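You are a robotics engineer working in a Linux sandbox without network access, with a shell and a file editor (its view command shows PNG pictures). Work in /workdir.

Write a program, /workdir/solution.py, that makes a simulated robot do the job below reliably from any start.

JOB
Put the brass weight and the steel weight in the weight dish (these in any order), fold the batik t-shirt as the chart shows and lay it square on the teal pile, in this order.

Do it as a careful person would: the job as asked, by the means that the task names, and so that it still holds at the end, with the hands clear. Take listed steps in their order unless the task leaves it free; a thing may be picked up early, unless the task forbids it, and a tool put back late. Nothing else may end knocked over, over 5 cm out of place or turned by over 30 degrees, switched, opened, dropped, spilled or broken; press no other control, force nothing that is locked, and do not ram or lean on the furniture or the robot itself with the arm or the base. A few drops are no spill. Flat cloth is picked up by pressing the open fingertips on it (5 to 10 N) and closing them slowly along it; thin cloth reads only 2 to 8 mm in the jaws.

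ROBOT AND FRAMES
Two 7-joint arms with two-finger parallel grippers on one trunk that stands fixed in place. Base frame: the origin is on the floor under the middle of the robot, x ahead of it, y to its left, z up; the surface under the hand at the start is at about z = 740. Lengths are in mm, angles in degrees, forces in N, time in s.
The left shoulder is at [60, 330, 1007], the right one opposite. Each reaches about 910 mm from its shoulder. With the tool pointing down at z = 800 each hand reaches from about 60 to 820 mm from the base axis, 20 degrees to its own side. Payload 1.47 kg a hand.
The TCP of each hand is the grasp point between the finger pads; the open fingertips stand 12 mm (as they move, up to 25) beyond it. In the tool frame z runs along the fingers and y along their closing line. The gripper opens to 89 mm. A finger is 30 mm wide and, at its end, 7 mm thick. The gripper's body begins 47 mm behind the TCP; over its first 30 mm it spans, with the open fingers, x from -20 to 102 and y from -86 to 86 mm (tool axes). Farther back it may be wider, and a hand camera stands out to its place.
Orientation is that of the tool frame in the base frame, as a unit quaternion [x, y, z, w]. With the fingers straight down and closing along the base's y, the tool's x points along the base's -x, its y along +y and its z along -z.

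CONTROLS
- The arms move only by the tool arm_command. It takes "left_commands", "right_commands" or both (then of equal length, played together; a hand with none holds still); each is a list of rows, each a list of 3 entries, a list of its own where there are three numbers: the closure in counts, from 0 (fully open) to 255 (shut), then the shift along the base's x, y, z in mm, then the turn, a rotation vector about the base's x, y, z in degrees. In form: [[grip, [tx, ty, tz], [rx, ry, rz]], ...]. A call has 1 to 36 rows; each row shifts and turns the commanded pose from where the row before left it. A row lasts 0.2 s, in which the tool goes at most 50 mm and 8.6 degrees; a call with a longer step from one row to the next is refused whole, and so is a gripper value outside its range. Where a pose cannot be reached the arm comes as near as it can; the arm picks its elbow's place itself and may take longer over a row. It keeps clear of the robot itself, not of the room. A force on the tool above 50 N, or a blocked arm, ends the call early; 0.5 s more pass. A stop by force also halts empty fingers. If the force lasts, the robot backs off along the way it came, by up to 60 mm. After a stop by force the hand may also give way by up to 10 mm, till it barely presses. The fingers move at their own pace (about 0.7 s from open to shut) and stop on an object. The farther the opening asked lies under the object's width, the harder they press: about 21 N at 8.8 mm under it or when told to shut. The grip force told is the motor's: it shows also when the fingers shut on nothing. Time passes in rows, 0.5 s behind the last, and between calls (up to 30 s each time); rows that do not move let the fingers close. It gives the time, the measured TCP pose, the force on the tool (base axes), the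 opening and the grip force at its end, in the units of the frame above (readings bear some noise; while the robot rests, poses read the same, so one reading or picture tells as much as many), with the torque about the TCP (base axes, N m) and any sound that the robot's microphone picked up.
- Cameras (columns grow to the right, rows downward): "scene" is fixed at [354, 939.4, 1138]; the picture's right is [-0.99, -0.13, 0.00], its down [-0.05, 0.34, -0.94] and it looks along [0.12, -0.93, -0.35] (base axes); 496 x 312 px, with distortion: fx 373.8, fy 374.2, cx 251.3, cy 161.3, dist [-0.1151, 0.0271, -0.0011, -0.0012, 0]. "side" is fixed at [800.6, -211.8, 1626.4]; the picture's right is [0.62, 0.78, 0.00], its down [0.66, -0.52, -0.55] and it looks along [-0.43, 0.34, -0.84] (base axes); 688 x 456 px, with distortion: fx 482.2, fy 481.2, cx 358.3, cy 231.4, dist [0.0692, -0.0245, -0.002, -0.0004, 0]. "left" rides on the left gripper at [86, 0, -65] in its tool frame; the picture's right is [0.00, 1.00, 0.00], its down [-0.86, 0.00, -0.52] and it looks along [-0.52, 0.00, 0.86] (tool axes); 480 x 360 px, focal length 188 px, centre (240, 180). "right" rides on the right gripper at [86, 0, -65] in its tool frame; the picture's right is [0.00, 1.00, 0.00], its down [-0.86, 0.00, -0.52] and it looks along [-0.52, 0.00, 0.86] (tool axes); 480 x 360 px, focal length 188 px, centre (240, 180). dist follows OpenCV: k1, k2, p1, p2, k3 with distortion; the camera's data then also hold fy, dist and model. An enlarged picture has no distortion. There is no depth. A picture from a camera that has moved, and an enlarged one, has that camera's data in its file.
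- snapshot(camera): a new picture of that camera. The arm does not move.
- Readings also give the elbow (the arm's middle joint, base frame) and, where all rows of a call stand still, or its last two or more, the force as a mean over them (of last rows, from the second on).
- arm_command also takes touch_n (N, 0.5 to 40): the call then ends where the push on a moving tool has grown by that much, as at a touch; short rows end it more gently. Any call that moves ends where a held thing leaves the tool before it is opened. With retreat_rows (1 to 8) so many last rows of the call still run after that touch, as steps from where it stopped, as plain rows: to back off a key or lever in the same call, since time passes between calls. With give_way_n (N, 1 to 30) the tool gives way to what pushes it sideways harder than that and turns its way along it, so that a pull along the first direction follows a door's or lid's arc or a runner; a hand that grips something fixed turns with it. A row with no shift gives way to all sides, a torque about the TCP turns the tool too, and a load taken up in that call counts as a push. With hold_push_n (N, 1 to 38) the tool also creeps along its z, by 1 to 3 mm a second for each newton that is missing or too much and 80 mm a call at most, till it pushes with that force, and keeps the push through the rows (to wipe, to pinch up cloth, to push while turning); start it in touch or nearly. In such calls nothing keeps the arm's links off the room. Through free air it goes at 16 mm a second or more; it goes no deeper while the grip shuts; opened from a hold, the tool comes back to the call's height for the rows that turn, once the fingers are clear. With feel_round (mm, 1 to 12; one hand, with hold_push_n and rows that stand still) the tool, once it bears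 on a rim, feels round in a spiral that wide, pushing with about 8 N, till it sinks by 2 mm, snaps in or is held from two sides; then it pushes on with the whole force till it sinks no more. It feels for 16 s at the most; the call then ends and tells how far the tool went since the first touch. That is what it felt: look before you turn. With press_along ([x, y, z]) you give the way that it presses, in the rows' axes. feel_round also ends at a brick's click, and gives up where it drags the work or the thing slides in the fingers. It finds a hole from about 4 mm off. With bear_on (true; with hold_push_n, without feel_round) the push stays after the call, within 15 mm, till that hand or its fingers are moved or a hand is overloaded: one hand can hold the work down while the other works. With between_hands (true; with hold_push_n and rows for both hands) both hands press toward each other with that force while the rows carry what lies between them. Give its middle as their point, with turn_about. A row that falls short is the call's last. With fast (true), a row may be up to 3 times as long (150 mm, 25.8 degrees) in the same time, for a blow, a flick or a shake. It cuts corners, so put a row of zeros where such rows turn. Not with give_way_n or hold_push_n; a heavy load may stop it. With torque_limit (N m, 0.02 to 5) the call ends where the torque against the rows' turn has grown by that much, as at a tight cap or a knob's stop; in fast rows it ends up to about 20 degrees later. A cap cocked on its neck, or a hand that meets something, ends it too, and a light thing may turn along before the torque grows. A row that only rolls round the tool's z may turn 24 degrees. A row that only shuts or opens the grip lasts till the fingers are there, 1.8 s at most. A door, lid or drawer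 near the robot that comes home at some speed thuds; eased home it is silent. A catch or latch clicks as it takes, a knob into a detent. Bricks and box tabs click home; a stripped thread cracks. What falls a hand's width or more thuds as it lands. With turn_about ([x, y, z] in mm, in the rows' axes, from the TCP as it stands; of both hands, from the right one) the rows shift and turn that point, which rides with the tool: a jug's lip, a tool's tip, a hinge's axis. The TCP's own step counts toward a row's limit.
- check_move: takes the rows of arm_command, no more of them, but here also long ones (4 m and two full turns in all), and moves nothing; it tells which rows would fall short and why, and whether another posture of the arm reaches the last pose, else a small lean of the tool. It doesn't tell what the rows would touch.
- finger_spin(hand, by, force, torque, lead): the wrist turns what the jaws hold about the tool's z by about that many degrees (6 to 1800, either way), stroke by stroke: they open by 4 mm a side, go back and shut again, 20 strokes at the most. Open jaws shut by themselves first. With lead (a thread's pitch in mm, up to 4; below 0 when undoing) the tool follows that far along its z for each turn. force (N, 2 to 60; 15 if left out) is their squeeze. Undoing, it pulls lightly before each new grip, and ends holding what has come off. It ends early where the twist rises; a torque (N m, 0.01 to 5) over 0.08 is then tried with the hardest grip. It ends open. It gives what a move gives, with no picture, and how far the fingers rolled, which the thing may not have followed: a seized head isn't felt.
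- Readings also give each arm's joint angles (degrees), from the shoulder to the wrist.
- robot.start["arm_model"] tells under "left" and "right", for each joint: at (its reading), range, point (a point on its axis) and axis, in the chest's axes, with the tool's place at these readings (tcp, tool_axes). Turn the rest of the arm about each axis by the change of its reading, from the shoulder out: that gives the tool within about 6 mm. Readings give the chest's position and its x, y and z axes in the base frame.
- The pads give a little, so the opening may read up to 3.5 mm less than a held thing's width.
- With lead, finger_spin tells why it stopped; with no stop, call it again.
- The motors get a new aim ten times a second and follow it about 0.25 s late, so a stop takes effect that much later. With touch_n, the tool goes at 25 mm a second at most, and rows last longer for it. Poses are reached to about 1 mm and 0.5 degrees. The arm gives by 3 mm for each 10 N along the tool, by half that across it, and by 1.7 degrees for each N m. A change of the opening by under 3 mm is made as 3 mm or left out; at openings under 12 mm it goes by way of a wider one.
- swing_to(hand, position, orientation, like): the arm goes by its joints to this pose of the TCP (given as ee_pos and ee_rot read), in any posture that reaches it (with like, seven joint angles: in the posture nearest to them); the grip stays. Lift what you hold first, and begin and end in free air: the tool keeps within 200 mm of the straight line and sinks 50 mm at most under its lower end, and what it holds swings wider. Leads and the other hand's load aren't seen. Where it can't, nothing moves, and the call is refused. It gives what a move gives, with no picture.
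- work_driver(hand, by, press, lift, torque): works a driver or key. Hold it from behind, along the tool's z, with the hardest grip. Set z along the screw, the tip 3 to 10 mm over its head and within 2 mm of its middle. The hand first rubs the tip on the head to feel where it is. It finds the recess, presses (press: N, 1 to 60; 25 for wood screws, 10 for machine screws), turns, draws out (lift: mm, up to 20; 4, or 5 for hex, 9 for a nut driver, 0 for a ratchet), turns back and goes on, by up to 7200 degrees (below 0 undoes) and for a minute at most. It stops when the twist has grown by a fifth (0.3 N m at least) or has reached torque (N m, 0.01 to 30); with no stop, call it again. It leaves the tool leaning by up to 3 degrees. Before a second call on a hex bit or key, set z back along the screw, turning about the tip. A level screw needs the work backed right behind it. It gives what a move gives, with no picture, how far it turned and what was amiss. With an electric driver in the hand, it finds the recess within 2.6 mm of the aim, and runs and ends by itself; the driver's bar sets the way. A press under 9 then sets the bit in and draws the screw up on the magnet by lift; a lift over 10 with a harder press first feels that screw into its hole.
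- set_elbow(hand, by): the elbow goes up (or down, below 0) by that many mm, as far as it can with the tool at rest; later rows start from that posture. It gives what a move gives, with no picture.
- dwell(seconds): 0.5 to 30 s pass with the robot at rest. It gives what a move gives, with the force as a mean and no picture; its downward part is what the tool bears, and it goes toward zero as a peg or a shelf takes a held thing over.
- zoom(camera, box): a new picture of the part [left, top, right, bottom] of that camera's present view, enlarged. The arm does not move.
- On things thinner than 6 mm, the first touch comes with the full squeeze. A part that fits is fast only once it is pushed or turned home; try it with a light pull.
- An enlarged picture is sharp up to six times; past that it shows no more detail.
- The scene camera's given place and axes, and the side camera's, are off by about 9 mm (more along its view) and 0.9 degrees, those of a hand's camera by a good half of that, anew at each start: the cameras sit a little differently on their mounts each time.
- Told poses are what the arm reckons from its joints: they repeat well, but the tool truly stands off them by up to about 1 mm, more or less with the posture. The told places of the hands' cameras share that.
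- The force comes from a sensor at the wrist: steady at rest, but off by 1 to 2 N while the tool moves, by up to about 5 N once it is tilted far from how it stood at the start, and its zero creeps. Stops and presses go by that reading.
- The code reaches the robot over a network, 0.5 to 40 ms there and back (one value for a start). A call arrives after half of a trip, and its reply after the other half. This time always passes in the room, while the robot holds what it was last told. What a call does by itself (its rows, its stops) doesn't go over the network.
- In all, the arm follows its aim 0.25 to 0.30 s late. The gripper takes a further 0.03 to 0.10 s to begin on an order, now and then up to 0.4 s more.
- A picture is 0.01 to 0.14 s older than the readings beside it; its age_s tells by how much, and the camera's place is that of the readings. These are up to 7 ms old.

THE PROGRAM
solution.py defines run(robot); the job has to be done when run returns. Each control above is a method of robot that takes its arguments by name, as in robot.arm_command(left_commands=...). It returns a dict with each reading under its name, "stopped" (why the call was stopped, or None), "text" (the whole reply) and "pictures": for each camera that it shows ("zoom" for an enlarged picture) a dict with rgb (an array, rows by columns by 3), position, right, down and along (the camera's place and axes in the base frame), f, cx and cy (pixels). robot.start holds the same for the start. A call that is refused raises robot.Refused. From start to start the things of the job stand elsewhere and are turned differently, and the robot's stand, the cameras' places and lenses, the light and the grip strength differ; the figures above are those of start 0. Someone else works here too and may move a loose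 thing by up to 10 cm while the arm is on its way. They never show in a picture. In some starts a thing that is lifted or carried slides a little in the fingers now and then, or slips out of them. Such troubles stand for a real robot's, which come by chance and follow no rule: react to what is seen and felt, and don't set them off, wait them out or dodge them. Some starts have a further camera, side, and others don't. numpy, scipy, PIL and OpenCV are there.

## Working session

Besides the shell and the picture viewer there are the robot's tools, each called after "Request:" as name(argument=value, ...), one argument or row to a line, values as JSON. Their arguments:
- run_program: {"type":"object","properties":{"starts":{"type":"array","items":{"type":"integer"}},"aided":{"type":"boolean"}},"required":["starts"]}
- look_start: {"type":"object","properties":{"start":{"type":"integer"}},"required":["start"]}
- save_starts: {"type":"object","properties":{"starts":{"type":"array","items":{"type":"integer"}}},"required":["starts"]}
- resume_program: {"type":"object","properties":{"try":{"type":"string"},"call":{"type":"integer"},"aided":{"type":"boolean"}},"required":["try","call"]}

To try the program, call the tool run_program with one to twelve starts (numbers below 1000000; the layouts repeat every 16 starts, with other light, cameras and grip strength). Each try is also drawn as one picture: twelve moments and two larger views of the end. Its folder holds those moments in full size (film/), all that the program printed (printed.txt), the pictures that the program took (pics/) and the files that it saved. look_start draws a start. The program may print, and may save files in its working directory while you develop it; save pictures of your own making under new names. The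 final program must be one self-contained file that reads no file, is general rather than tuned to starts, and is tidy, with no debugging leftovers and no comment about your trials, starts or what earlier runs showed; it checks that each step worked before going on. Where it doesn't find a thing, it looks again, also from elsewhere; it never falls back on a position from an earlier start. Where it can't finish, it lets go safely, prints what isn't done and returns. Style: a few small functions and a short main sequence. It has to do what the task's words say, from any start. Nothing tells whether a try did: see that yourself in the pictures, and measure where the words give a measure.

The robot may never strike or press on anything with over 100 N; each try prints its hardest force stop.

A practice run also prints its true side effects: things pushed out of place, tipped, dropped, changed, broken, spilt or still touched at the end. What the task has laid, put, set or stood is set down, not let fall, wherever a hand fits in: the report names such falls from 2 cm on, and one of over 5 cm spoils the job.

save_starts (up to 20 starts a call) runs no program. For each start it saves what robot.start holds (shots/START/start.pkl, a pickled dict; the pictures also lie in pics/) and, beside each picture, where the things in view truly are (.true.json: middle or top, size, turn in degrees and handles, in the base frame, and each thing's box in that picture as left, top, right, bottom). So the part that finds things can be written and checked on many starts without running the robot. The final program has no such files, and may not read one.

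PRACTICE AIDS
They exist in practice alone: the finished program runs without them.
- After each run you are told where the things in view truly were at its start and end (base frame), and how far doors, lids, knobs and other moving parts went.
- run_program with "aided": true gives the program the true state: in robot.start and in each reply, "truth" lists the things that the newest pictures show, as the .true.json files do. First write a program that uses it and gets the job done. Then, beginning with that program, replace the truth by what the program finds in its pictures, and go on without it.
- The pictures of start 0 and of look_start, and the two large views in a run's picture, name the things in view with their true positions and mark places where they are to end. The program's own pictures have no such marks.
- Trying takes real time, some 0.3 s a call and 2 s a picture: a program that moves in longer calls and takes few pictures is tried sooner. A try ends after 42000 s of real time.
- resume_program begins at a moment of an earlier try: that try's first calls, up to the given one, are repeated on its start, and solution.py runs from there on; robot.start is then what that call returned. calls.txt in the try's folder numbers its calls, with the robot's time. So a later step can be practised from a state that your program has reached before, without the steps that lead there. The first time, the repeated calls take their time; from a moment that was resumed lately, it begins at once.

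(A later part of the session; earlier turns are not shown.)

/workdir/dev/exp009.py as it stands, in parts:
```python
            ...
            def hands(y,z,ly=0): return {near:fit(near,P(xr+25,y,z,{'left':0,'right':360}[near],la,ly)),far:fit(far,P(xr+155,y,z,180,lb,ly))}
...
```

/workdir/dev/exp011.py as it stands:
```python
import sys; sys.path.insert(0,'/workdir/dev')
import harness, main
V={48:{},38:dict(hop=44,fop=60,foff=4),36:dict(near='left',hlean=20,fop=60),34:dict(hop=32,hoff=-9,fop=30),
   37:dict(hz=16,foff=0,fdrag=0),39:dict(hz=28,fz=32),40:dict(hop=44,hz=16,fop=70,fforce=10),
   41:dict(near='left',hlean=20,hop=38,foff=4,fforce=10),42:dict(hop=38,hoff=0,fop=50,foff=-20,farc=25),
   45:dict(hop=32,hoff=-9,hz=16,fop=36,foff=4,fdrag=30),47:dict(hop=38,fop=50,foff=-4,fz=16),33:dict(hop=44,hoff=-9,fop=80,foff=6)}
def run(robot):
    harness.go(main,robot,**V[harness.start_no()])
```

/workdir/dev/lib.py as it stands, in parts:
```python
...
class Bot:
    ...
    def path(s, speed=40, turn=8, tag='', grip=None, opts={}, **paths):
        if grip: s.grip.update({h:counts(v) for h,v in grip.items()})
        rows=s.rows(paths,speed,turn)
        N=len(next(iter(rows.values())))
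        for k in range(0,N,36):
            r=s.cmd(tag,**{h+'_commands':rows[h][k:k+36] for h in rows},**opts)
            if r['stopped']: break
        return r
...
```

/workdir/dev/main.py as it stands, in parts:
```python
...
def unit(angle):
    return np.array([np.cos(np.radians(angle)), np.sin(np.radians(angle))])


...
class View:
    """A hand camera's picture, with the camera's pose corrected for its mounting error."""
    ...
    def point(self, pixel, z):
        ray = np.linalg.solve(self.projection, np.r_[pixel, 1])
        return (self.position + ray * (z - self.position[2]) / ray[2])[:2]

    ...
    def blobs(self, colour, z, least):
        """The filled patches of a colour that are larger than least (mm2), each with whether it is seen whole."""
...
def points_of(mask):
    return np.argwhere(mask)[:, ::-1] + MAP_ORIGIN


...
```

```bash
cd /workdir && cat > dev/show.py <<'E'
import sys,glob,pickle,os; sys.path.insert(0,'/workdir/dev')
import numpy as np, cv2, main as M
def load(run,k): return pickle.load(open(f'/workdir/runs/{run}_start{k}/rec.pkl','rb'))
def starts(run): return sorted(int(p.split('start')[-1]) for p in glob.glob(f'/workdir/runs/{run}_start*'))
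def top(r,c,hx,hy,z,s=1.,ang=0):
    v=M.View(r['pic'],r['err']); X,Y=np.meshgrid(np.arange(hx,-hx,-s),np.arange(hy,-hy,-s),indexing='ij')
    a,b=M.unit(ang),M.unit(ang+90)
    P=np.stack([c[0]+X*a[0]+Y*b[0],c[1]+X*a[1]+Y*b[1],X*0+z],-1); p=(P-v.position)@v.projection.T; uv=(p[...,:2]/p[...,2:]).astype(np.float32)
    return cv2.remap(r['pic']['rgb'],uv[...,0],uv[...,1],cv2.INTER_CUBIC)
def centre(r,z):
    v=M.View(r['pic'],r['err']); c=v.point([240,125],z)
    L=[M.points_of(p).mean(0) for p,w in v.blobs('teal',z,10000)]
    return min(L,key=lambda q:np.linalg.norm(q-c)) if L else c
def norm(im): 
    g=np.percentile(im.reshape(-1,3),95,axis=0); return np.clip(255*(im/np.maximum(g,120)*.9)**.8,0,255).astype(np.uint8)
def sheet(name,ims,labels,cols,size=None):
    size=size or ims[0].shape[1::-1]; out=[]
    for i,l in zip(ims,labels):
        i=np.zeros((size[1],size[0],3),np.uint8) if i is None else cv2.resize(np.ascontiguousarray(i[:,:,::-1]),size,interpolation=cv2.INTER_AREA)
        cv2.putText(i,str(l),(4,18),0,.6,(0,0,0),3); cv2.putText(i,str(l),(4,18),0,.6,(0,255,255),1); out.append(i)
    while len(out)%cols: out.append(out[0]*0)
    cv2.imwrite(name,np.vstack([np.hstack(out[i:i+cols]) for i in range(0,len(out),cols)]))
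def after(rec,tag,n=0):
    idx=[i for i,r in enumerate(rec) if tag in r['tag']]
    L=[r for r in rec[idx[-1]+1:] if r['kind']=='look'] if idx else []
    return L[n] if len(L)>n else None
def pick(rec,a,b,kind,hand=None):
    L=[r for r in rec if a in r['tag'] and r['tag'].endswith(b) and r['kind']==kind and (hand is None or r.get('hand')==hand)]
    return L[-1]['pic']['rgb'] if L else None
E
python3 - <<'E'
import sys; sys.path.insert(0,'/workdir/dev')
from show import *
A=[];B=[];L=[];L2=[]
for k in starts('011'):
    rec=load('011',k)
    for tag,n,hx,hy,z in (('turn_face',0,190,250,744),('fold_side',0,190,250,746)):
        r=after(rec,tag,n); A.append(None if r is None else norm(top(r,centre(r,z)+[15,0],hx,hy,z,1.25))); L.append(k)
    r=after(rec,'fold_hem',2); B.append(None if r is None else norm(top(r,centre(r,750),150,150,750,.8))); L2.append(k)
    r=after(rec,'lay_on',0); B.append(None if r is None else norm(top(r,centre(r,790),170,170,790,.8))); L2.append(k)
sheet('/tmp/a.png',A,L,4,(400,304)); sheet('/tmp/b.png',B,L2,6,(300,300))
E
for k in 33 34 36 37 38 39 40 41 42 45 47 48; do echo "== $k"; grep -E "^(half|strip|packet|done|refused|main.Failed)" runs/011_start$k/log.txt | sed 's/np.float64//g; s/\(\.[0-9]\)[0-9]*/\1/g' | cut -c1-200;  grep SHORT runs/011_start$k/log.txt | sed 's/t=.*SHORT//' | cut -c1-200; grep "pinch\]" runs/011_start$k/log.txt | grep "Fz[5-9]\|Fz1[01]" | sed 's/.*| l.* o=\([0-9.]*\) | r.* o=\([0-9.]*\).*/\1,\2/' | tr '\n' ' '; echo; done
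```

```text
== 33
half -88.2 [322.2  83.2] 251.1 [  2.4 249.7] 336.8 327.8 443.5
strip -87.0 [424.5  94.8] [(184.0), (185.0), (185.0), (186.0), (188.0)] -2.5 446.8
refused it found no way there; nothing moved
packet -87.0 [ 440.  -238.3] [207.5 188.9] 220.7
done 13.0 [ 495. -602.] [233.6 199.9]
[fold_hem/fold/pinch/swing]  right row 23 (row 23: the arm would meet the other arm; short by 6.0 mm and 5.0 degrees)
[fold_hem/fold/pinch]  right row 23 (row 23: the arm would meet the other arm; short by 6.0 mm and 5.0 degrees)
[fold_hem/fold/release]  left  row 2 (row 2: the arm is stretched; short by 8.0 mm and 0.0 degrees)
4.1,3.5 4.1,2.3 8.7,7.2 22.0,7.2 
== 34
half -90.2 [301.4  87.2] 255.5 [  0.9 253.1] 340.6 325.0 443.5
strip -89.0 [402.5  93.8] [(179.0), (185.0), (184.0), (184.0), (182.0)] 0.3 445.8
refused it found no way there; nothing moved
packet -88.0 [ 408.7 -224. ] [208.1 186.9] 219.4
done -16.5 [ 470.8 -552.7] [256.9 177. ]
[fold_hem/fold/pinch/swing]  right row 23 (row 23: the arm would meet the other arm; short by 8.0 mm and 6.0 degrees)
[fold_hem/fold/pinch]  right row 23 (row 23: the arm would meet the other arm; short by 8.0 mm and 6.0 degrees)
[fold_hem/fold/release]  left  row 2 (row 2: the arm is stretched; short by 4.0 mm and 0.0 degrees)
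4.3,3.2 2.9,2.5 4.7,6.5 21.6,2.5 
== 36
half -90.5 [303.5  86.1] 255.4 [  0.8 253.1] 341.0 323.6 443.8
strip -90.5 [410.8  93.8] [(188.0), (187.0), (185.0), (185.0), (183.0)] -2.9 447.3
refused it found no way there; nothing moved
packet -87.0 [ 409.3 -240.5] [210.2 185.4] 222.7
done -16.7 [ 365.8 -590.2] [244.  181.1]
4.5,3.2 2.6,1.9 4.5,2.9 21.8,6.1 
== 37
half -90.0 [299.1 188.9] 257.7 [  1.2 255.6] 342.0 325.9 444.8
strip -90.5 [409.4 196.7] [(191.0), (188.0), (186.0), (187.0), (188.0)] -2.4 449.3
refused it found no way there; nothing moved
packet -90.5 [ 404.  -121.9] [212.4 189.8] 227.3
done 23.2 [ 412.1 -432.8] [239.7 167.3]
[fold_hem/fold/pinch/swing]  right row 20 (row 20: the arm would meet the other arm; short by 4.0 mm and 3.0 degrees)
[fold_hem/fold/pinch]  right row 20 (row 20: the arm would meet the other arm; short by 4.0 mm and 3.0 degrees)
3.9,3.6 8.1,2.4 3.9,2.7 21.9,6.9 
== 38
half -90.0 [381.6 188.2] 247.7 [  1.1 246.7] 333.6 326.6 444.1
strip -90.7 [485.5 195. ] [(189.0), (188.0), (185.0), (186.0), (186.0)] -2.3 446.4
refused it found no way there; nothing moved
packet -89.2 [ 485. -113.] [212.8 196.8] 228.2
done 16.2 [ 517.9 -451.9] [234.  183.4]
[fold_hem/fold/pinch/swing]  right row 20 (row 20: the arm would meet the other arm; short by 9.0 mm and 7.0 degrees)
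[fold_hem/fold/pinch]  right row 20 (row 20: the arm would meet the other arm; short by 9.0 mm and 7.0 degrees)
[fold_hem/fold/release]  left  row 3 (row 3: the arm is stretched; short by 7.0 mm and 0.0 degrees)
3.9,3.5 3.1,3.1 7.4,7.0 21.8,8.2 
== 39
half -90.0 [299.3 183.2] 254.4 [  1.1 254.4] 342.0 325.0 442.2
strip -89.5 [400.7 191.2] [(182.0), (183.0), (186.0), (187.0), (188.0)] -1.7 446.6
refused it found no way there; nothing moved
packet -88.0 [ 404.9 -117.3] [228.9 189. ] 244.8
done 28.2 [ 497.3 -440.3] [262.9 196.2]
[fold_hem/fold/pinch/swing]  right row 21 (row 21: the arm would meet the other arm; short by 9.0 mm and 7.0 degrees)
[fold_hem/fold/pinch]  right row 21 (row 21: the arm would meet the other arm; short by 9.0 mm and 7.0 degrees)
[fold_hem/fold]  left  row 17 (row 17: joint 1 at its end (1 is at the shoulder); short by 21.0 mm and 0.0 degrees)
[fold_hem/fold/release]  left  row 1 (row 1: joint 1 at its end (1 is at the shoulder); short by 19.0 mm and 0.0 degrees)
4.1,3.3 4.1,1.9 4.1,4.1 21.5,1.9 
== 40
half -90.0 [299.2 185.2] 256.6 [  3.2 255.4] 344.0 327.0 443.2
strip -89.7 [401.8 192.1] [(182.0), (183.0), (186.0), (186.0), (187.0)] -0.6 446.3
refused it found no way there; nothing moved
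main.Failed: the cloth is not in the fingers
[fold_hem/fold/pinch/swing]  right row 21 (row 21: the arm would meet the other arm; short by 9.0 mm and 7.0 degrees)
[fold_hem/fold/pinch]  right row 21 (row 21: the arm would meet the other arm; short by 9.0 mm and 7.0 degrees)
[fold_hem/fold/pinch]  right row 1 (row 1: the arm would meet the other arm; short by 16.0 mm and 6.0 degrees)
4.0,3.2 4.8,2.0 
== 41
half -90.0 [301.2 136.1] 255.5 [  1.2 253.4] 338.7 324.9 444.1
strip -90.5 [410.8 141.8] [(188.0), (184.0), (184.0), (185.0), (188.0)] -0.8 444.4
packet -88.2 [ 410.  -168.9] [213.7 185.3] 227.9
done 7.5 [ 484.6 -554.1] [230.8 169.7]
4.3,3.6 3.1,2.4 7.6,5.2 21.6,7.6 
== 42
half -90.7 [330.6 184.1] 254.5 [  2.8 252.9] 338.9 326.8 443.2
strip -89.2 [429.  189.6] [(175.0), (179.0), (181.0), (183.0), (182.0)] 0.8 444.3
refused it found no way there; nothing moved
packet -88.5 [ 432.4 -120.8] [209.1 181.3] 223.1
done 17.2 [ 482.  -397.2] [242.4 180.4]
[fold_hem/fold/pinch/swing]  right row 21 (row 21: the arm would meet the other arm; short by 9.0 mm and 7.0 degrees)
[fold_hem/fold/pinch]  right row 21 (row 21: the arm would meet the other arm; short by 9.0 mm and 7.0 degrees)
4.0,4.0 3.2,2.4 3.6,6.4 21.6,6.4 
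== 45
half -90.0 [331.2 135.2] 256.6 [  3.3 254.4] 340.9 325.8 443.1
strip -89.7 [435.8 144.1] [(182.0), (184.0), (189.0), (188.0), (189.0)] -1.5 448.3
refused it found no way there; nothing moved
packet -89.2 [ 433.7 -194.2] [204.8 188.5] 215.2
done 30.5 [ 559.  -534.7] [217.8 184.4]
[fold_hem/fold/pinch/swing]  right row 21 (row 21: the arm would meet the other arm; short by 5.0 mm and 4.0 degrees)
[fold_hem/fold/pinch]  right row 21 (row 21: the arm would meet the other arm; short by 5.0 mm and 4.0 degrees)
[fold_hem/fold/release]  left  row 2 (row 2: the arm is stretched; short by 7.0 mm and 0.0 degrees)
4.6,4.2 4.2,2.7 4.2,6.5 22.0,4.6 
== 47
half -90.7 [328.6 235. ] 256.9 [  3.9 252.7] 334.7 318.6 441.2
strip -90.7 [434.1 238.5] [(185.0), (184.0), (185.0), (185.0), (187.0)] -1.4 442.0
refused it found no way there; nothing moved
packet -90.0 [429.  -69.5] [212.2 188.9] 227.7
done 25.0 [ 533.8 -405.5] [227.6 183.2]
[fold_hem/fold/pinch/swing]  right row 20 (row 20: the arm would meet the other arm; short by 9.0 mm and 7.0 degrees)
[fold_hem/fold/pinch]  right row 20 (row 20: the arm would meet the other arm; short by 9.0 mm and 7.0 degrees)
4.0,4.4 7.6,2.1 6.8,6.8 22.0,7.6 
== 48
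half -90.0 [300.2 238.9] 255.5 [  0.1 254.5] 343.1 327.0 444.9
strip -91.7 [407.  246.7] [(195.0), (190.0), (186.0), (187.0), (185.0)] -1.2 447.3
refused it found no way there; nothing moved
packet -91.0 [397.5 -69.7] [217.3 192.6] 232.3
done -23.5 [ 358.7 -395.3] [243.4 196.4]
[fold_hem/fold/pinch/swing]  right row 19 (row 19: the arm would meet the other arm; short by 10.0 mm and 7.0 degrees)
[fold_hem/fold/pinch]  right row 19 (row 19: the arm would meet the other arm; short by 10.0 mm and 7.0 degrees)
[fold_hem/fold]  left  row 20 (row 20: joint 1 at its end (1 is at the shoulder); short by 7.0 mm and 0.0 degrees)
[fold_hem/fold/release]  left  row 1 (row 1: joint 1 at its end (1 is at the shoulder); short by 17.0 mm and 0.0 degrees)
3.9,3.3 2.7,2.4 3.3,3.3 21.9,6.3 
```

View /tmp/a.png

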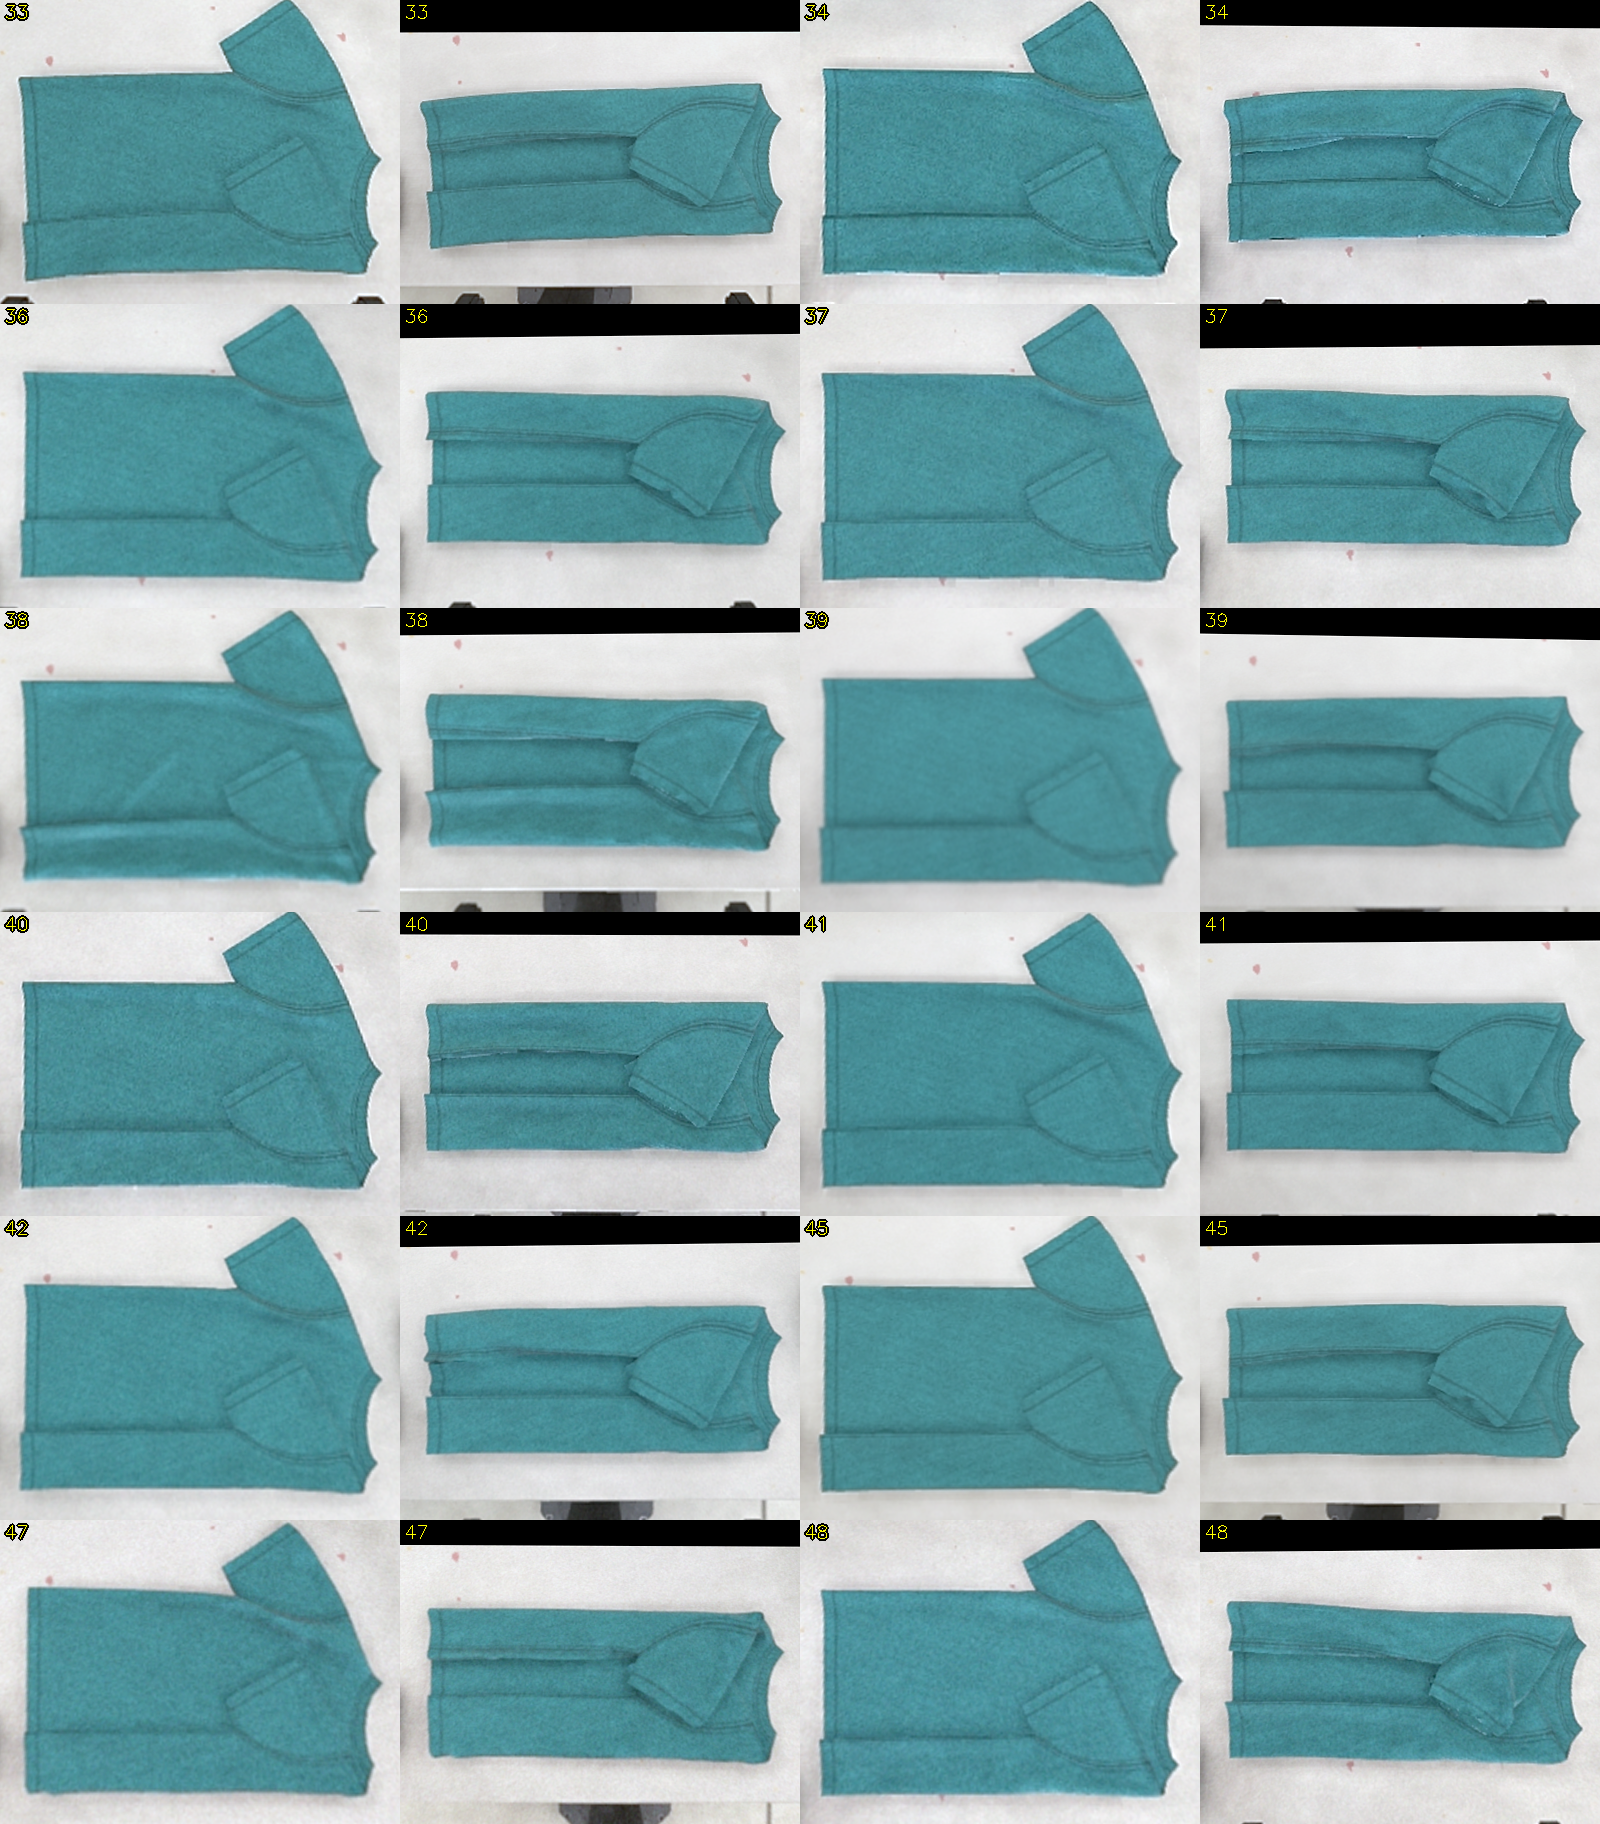

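View /tmp/b.png

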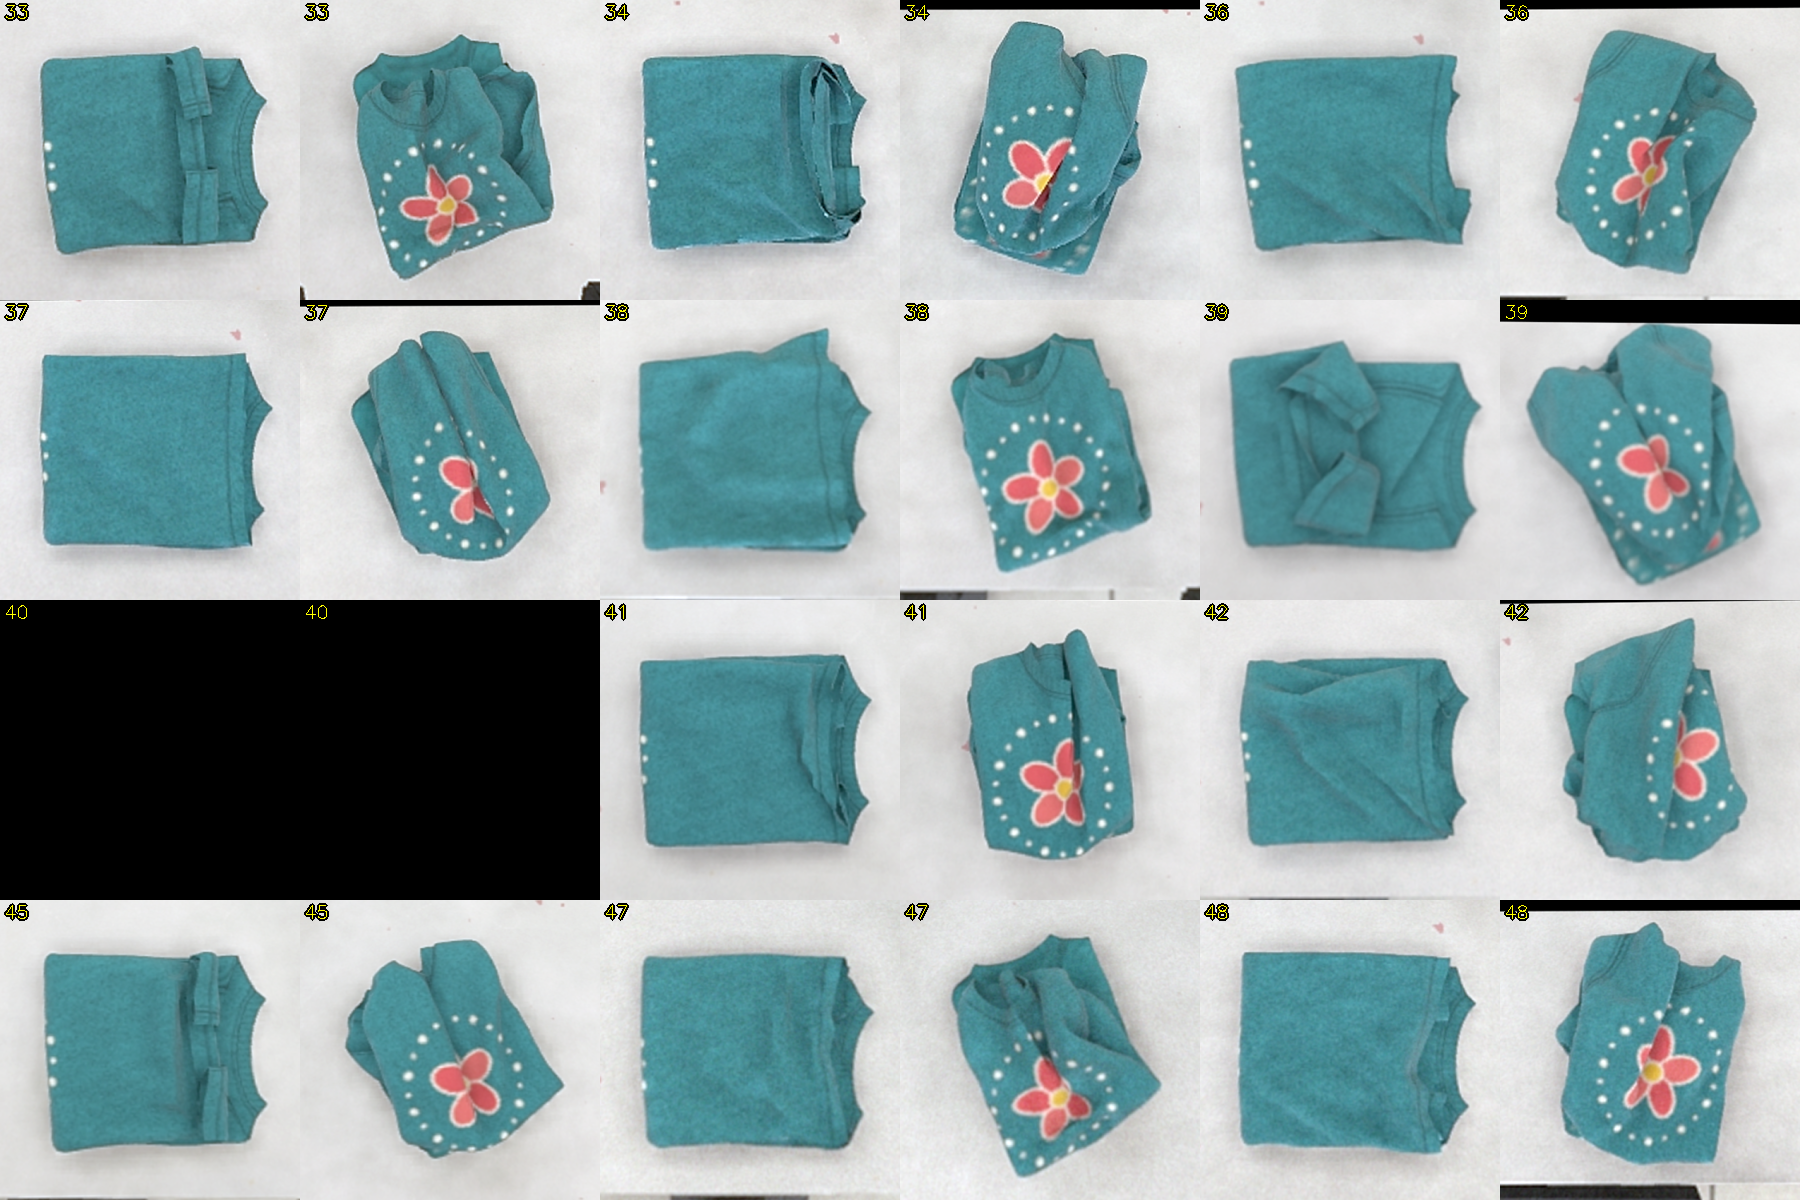

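```bash
cd /workdir
sed 's/|.*//' runs/011_start37/log.txt | grep -E "^\[" | awk 'NR>55' | cut -c1-70 | paste - - ; grep -h real runs/011_start*/log.txt | sed 's/.*real=\([0-9]*\).*/\1/' | sort -n | tail -1; ls -l --time-style=full-iso runs/011_start37/{printed.txt,film.png} dev/exp011.py | cut -c30-
python3 - <<'E'
import sys; sys.path.insert(0,'/workdir/dev')
from show import *
A=[];L=[]
for k in (37,38,47,48):
    rec=load('011',k)
    for a,b,kind in (('lay_on','pinch','hand'),('lay_on','hang','scene'),('lay_on','over','scene'),('lay_on','half','scene'),('lay_on','release','scene')):
        A.append(pick(rec,a,b,kind)); L.append(f'{k} {b}')
sheet('/tmp/a.png',A,L,5,(360,270))
E
```

```text
[turn_face_down] t=148 real=2058  	[turn_face_down/release/grip] t=149 real=2120  
[turn_face_down/release] t=151 real=2183  	[find/look_at/look/park] t=153 real=2194  
[find/look_at/look] t=156 real=2206  	[fold_side/fold/pinch] t=158 real=2215  
[fold_side/fold/pinch] t=161 real=2225  	[fold_side/fold/pinch] t=162 real=2242  
[fold_side/fold/pinch] t=170 real=2674  	[fold_side/fold] t=174 real=2872  
[fold_side/fold/release/grip] t=174 real=2923  	[fold_side/fold/release] t=177 real=2995  
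[find/look_at/look/park] t=178 real=3002  	[find/look_at/look] t=182 real=3014  
[fold_hem/fold/pinch] t=184 real=3024  	[fold_hem/fold/pinch/swing] t=188 real=3042  
[fold_hem/fold/pinch] t=188 real=3042  	[fold_hem/fold/pinch] t=192 real=3080  
[fold_hem/fold/pinch] t=200 real=3580  	[fold_hem/fold] t=205 real=4265  
[fold_hem/fold/release/grip] t=207 real=4589  	[fold_hem/fold/release] t=209 real=4770  
[find/look_at/look/park] t=212 real=4788  	[find/look_at/look] t=218 real=4820  
[find/look_at/look] t=219 real=4831  	[find/look_at/look] t=222 real=4847  
[lay_on_pile/pinch] t=225 real=4866  	[lay_on_pile/pinch] t=226 real=4894  
[lay_on_pile/pinch] t=236 real=5723  	[lay_on_pile] t=239 real=5944  
[lay_on_pile] t=242 real=6170  	[lay_on_pile] t=244 real=6343  
[lay_on_pile] t=246 real=6432  	[lay_on_pile/release/grip] t=247 real=6461  
[lay_on_pile/release] t=249 real=6509  	[find/look_at/look] t=252 real=6520  
6602
573 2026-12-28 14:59:31.285998490 +0000 dev/exp011.py
887 1970-01-01 00:00:00.000000000 +0000 runs/011_start37/film.png
  0 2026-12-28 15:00:56.407735919 +0000 runs/011_start37/printed.txt
```

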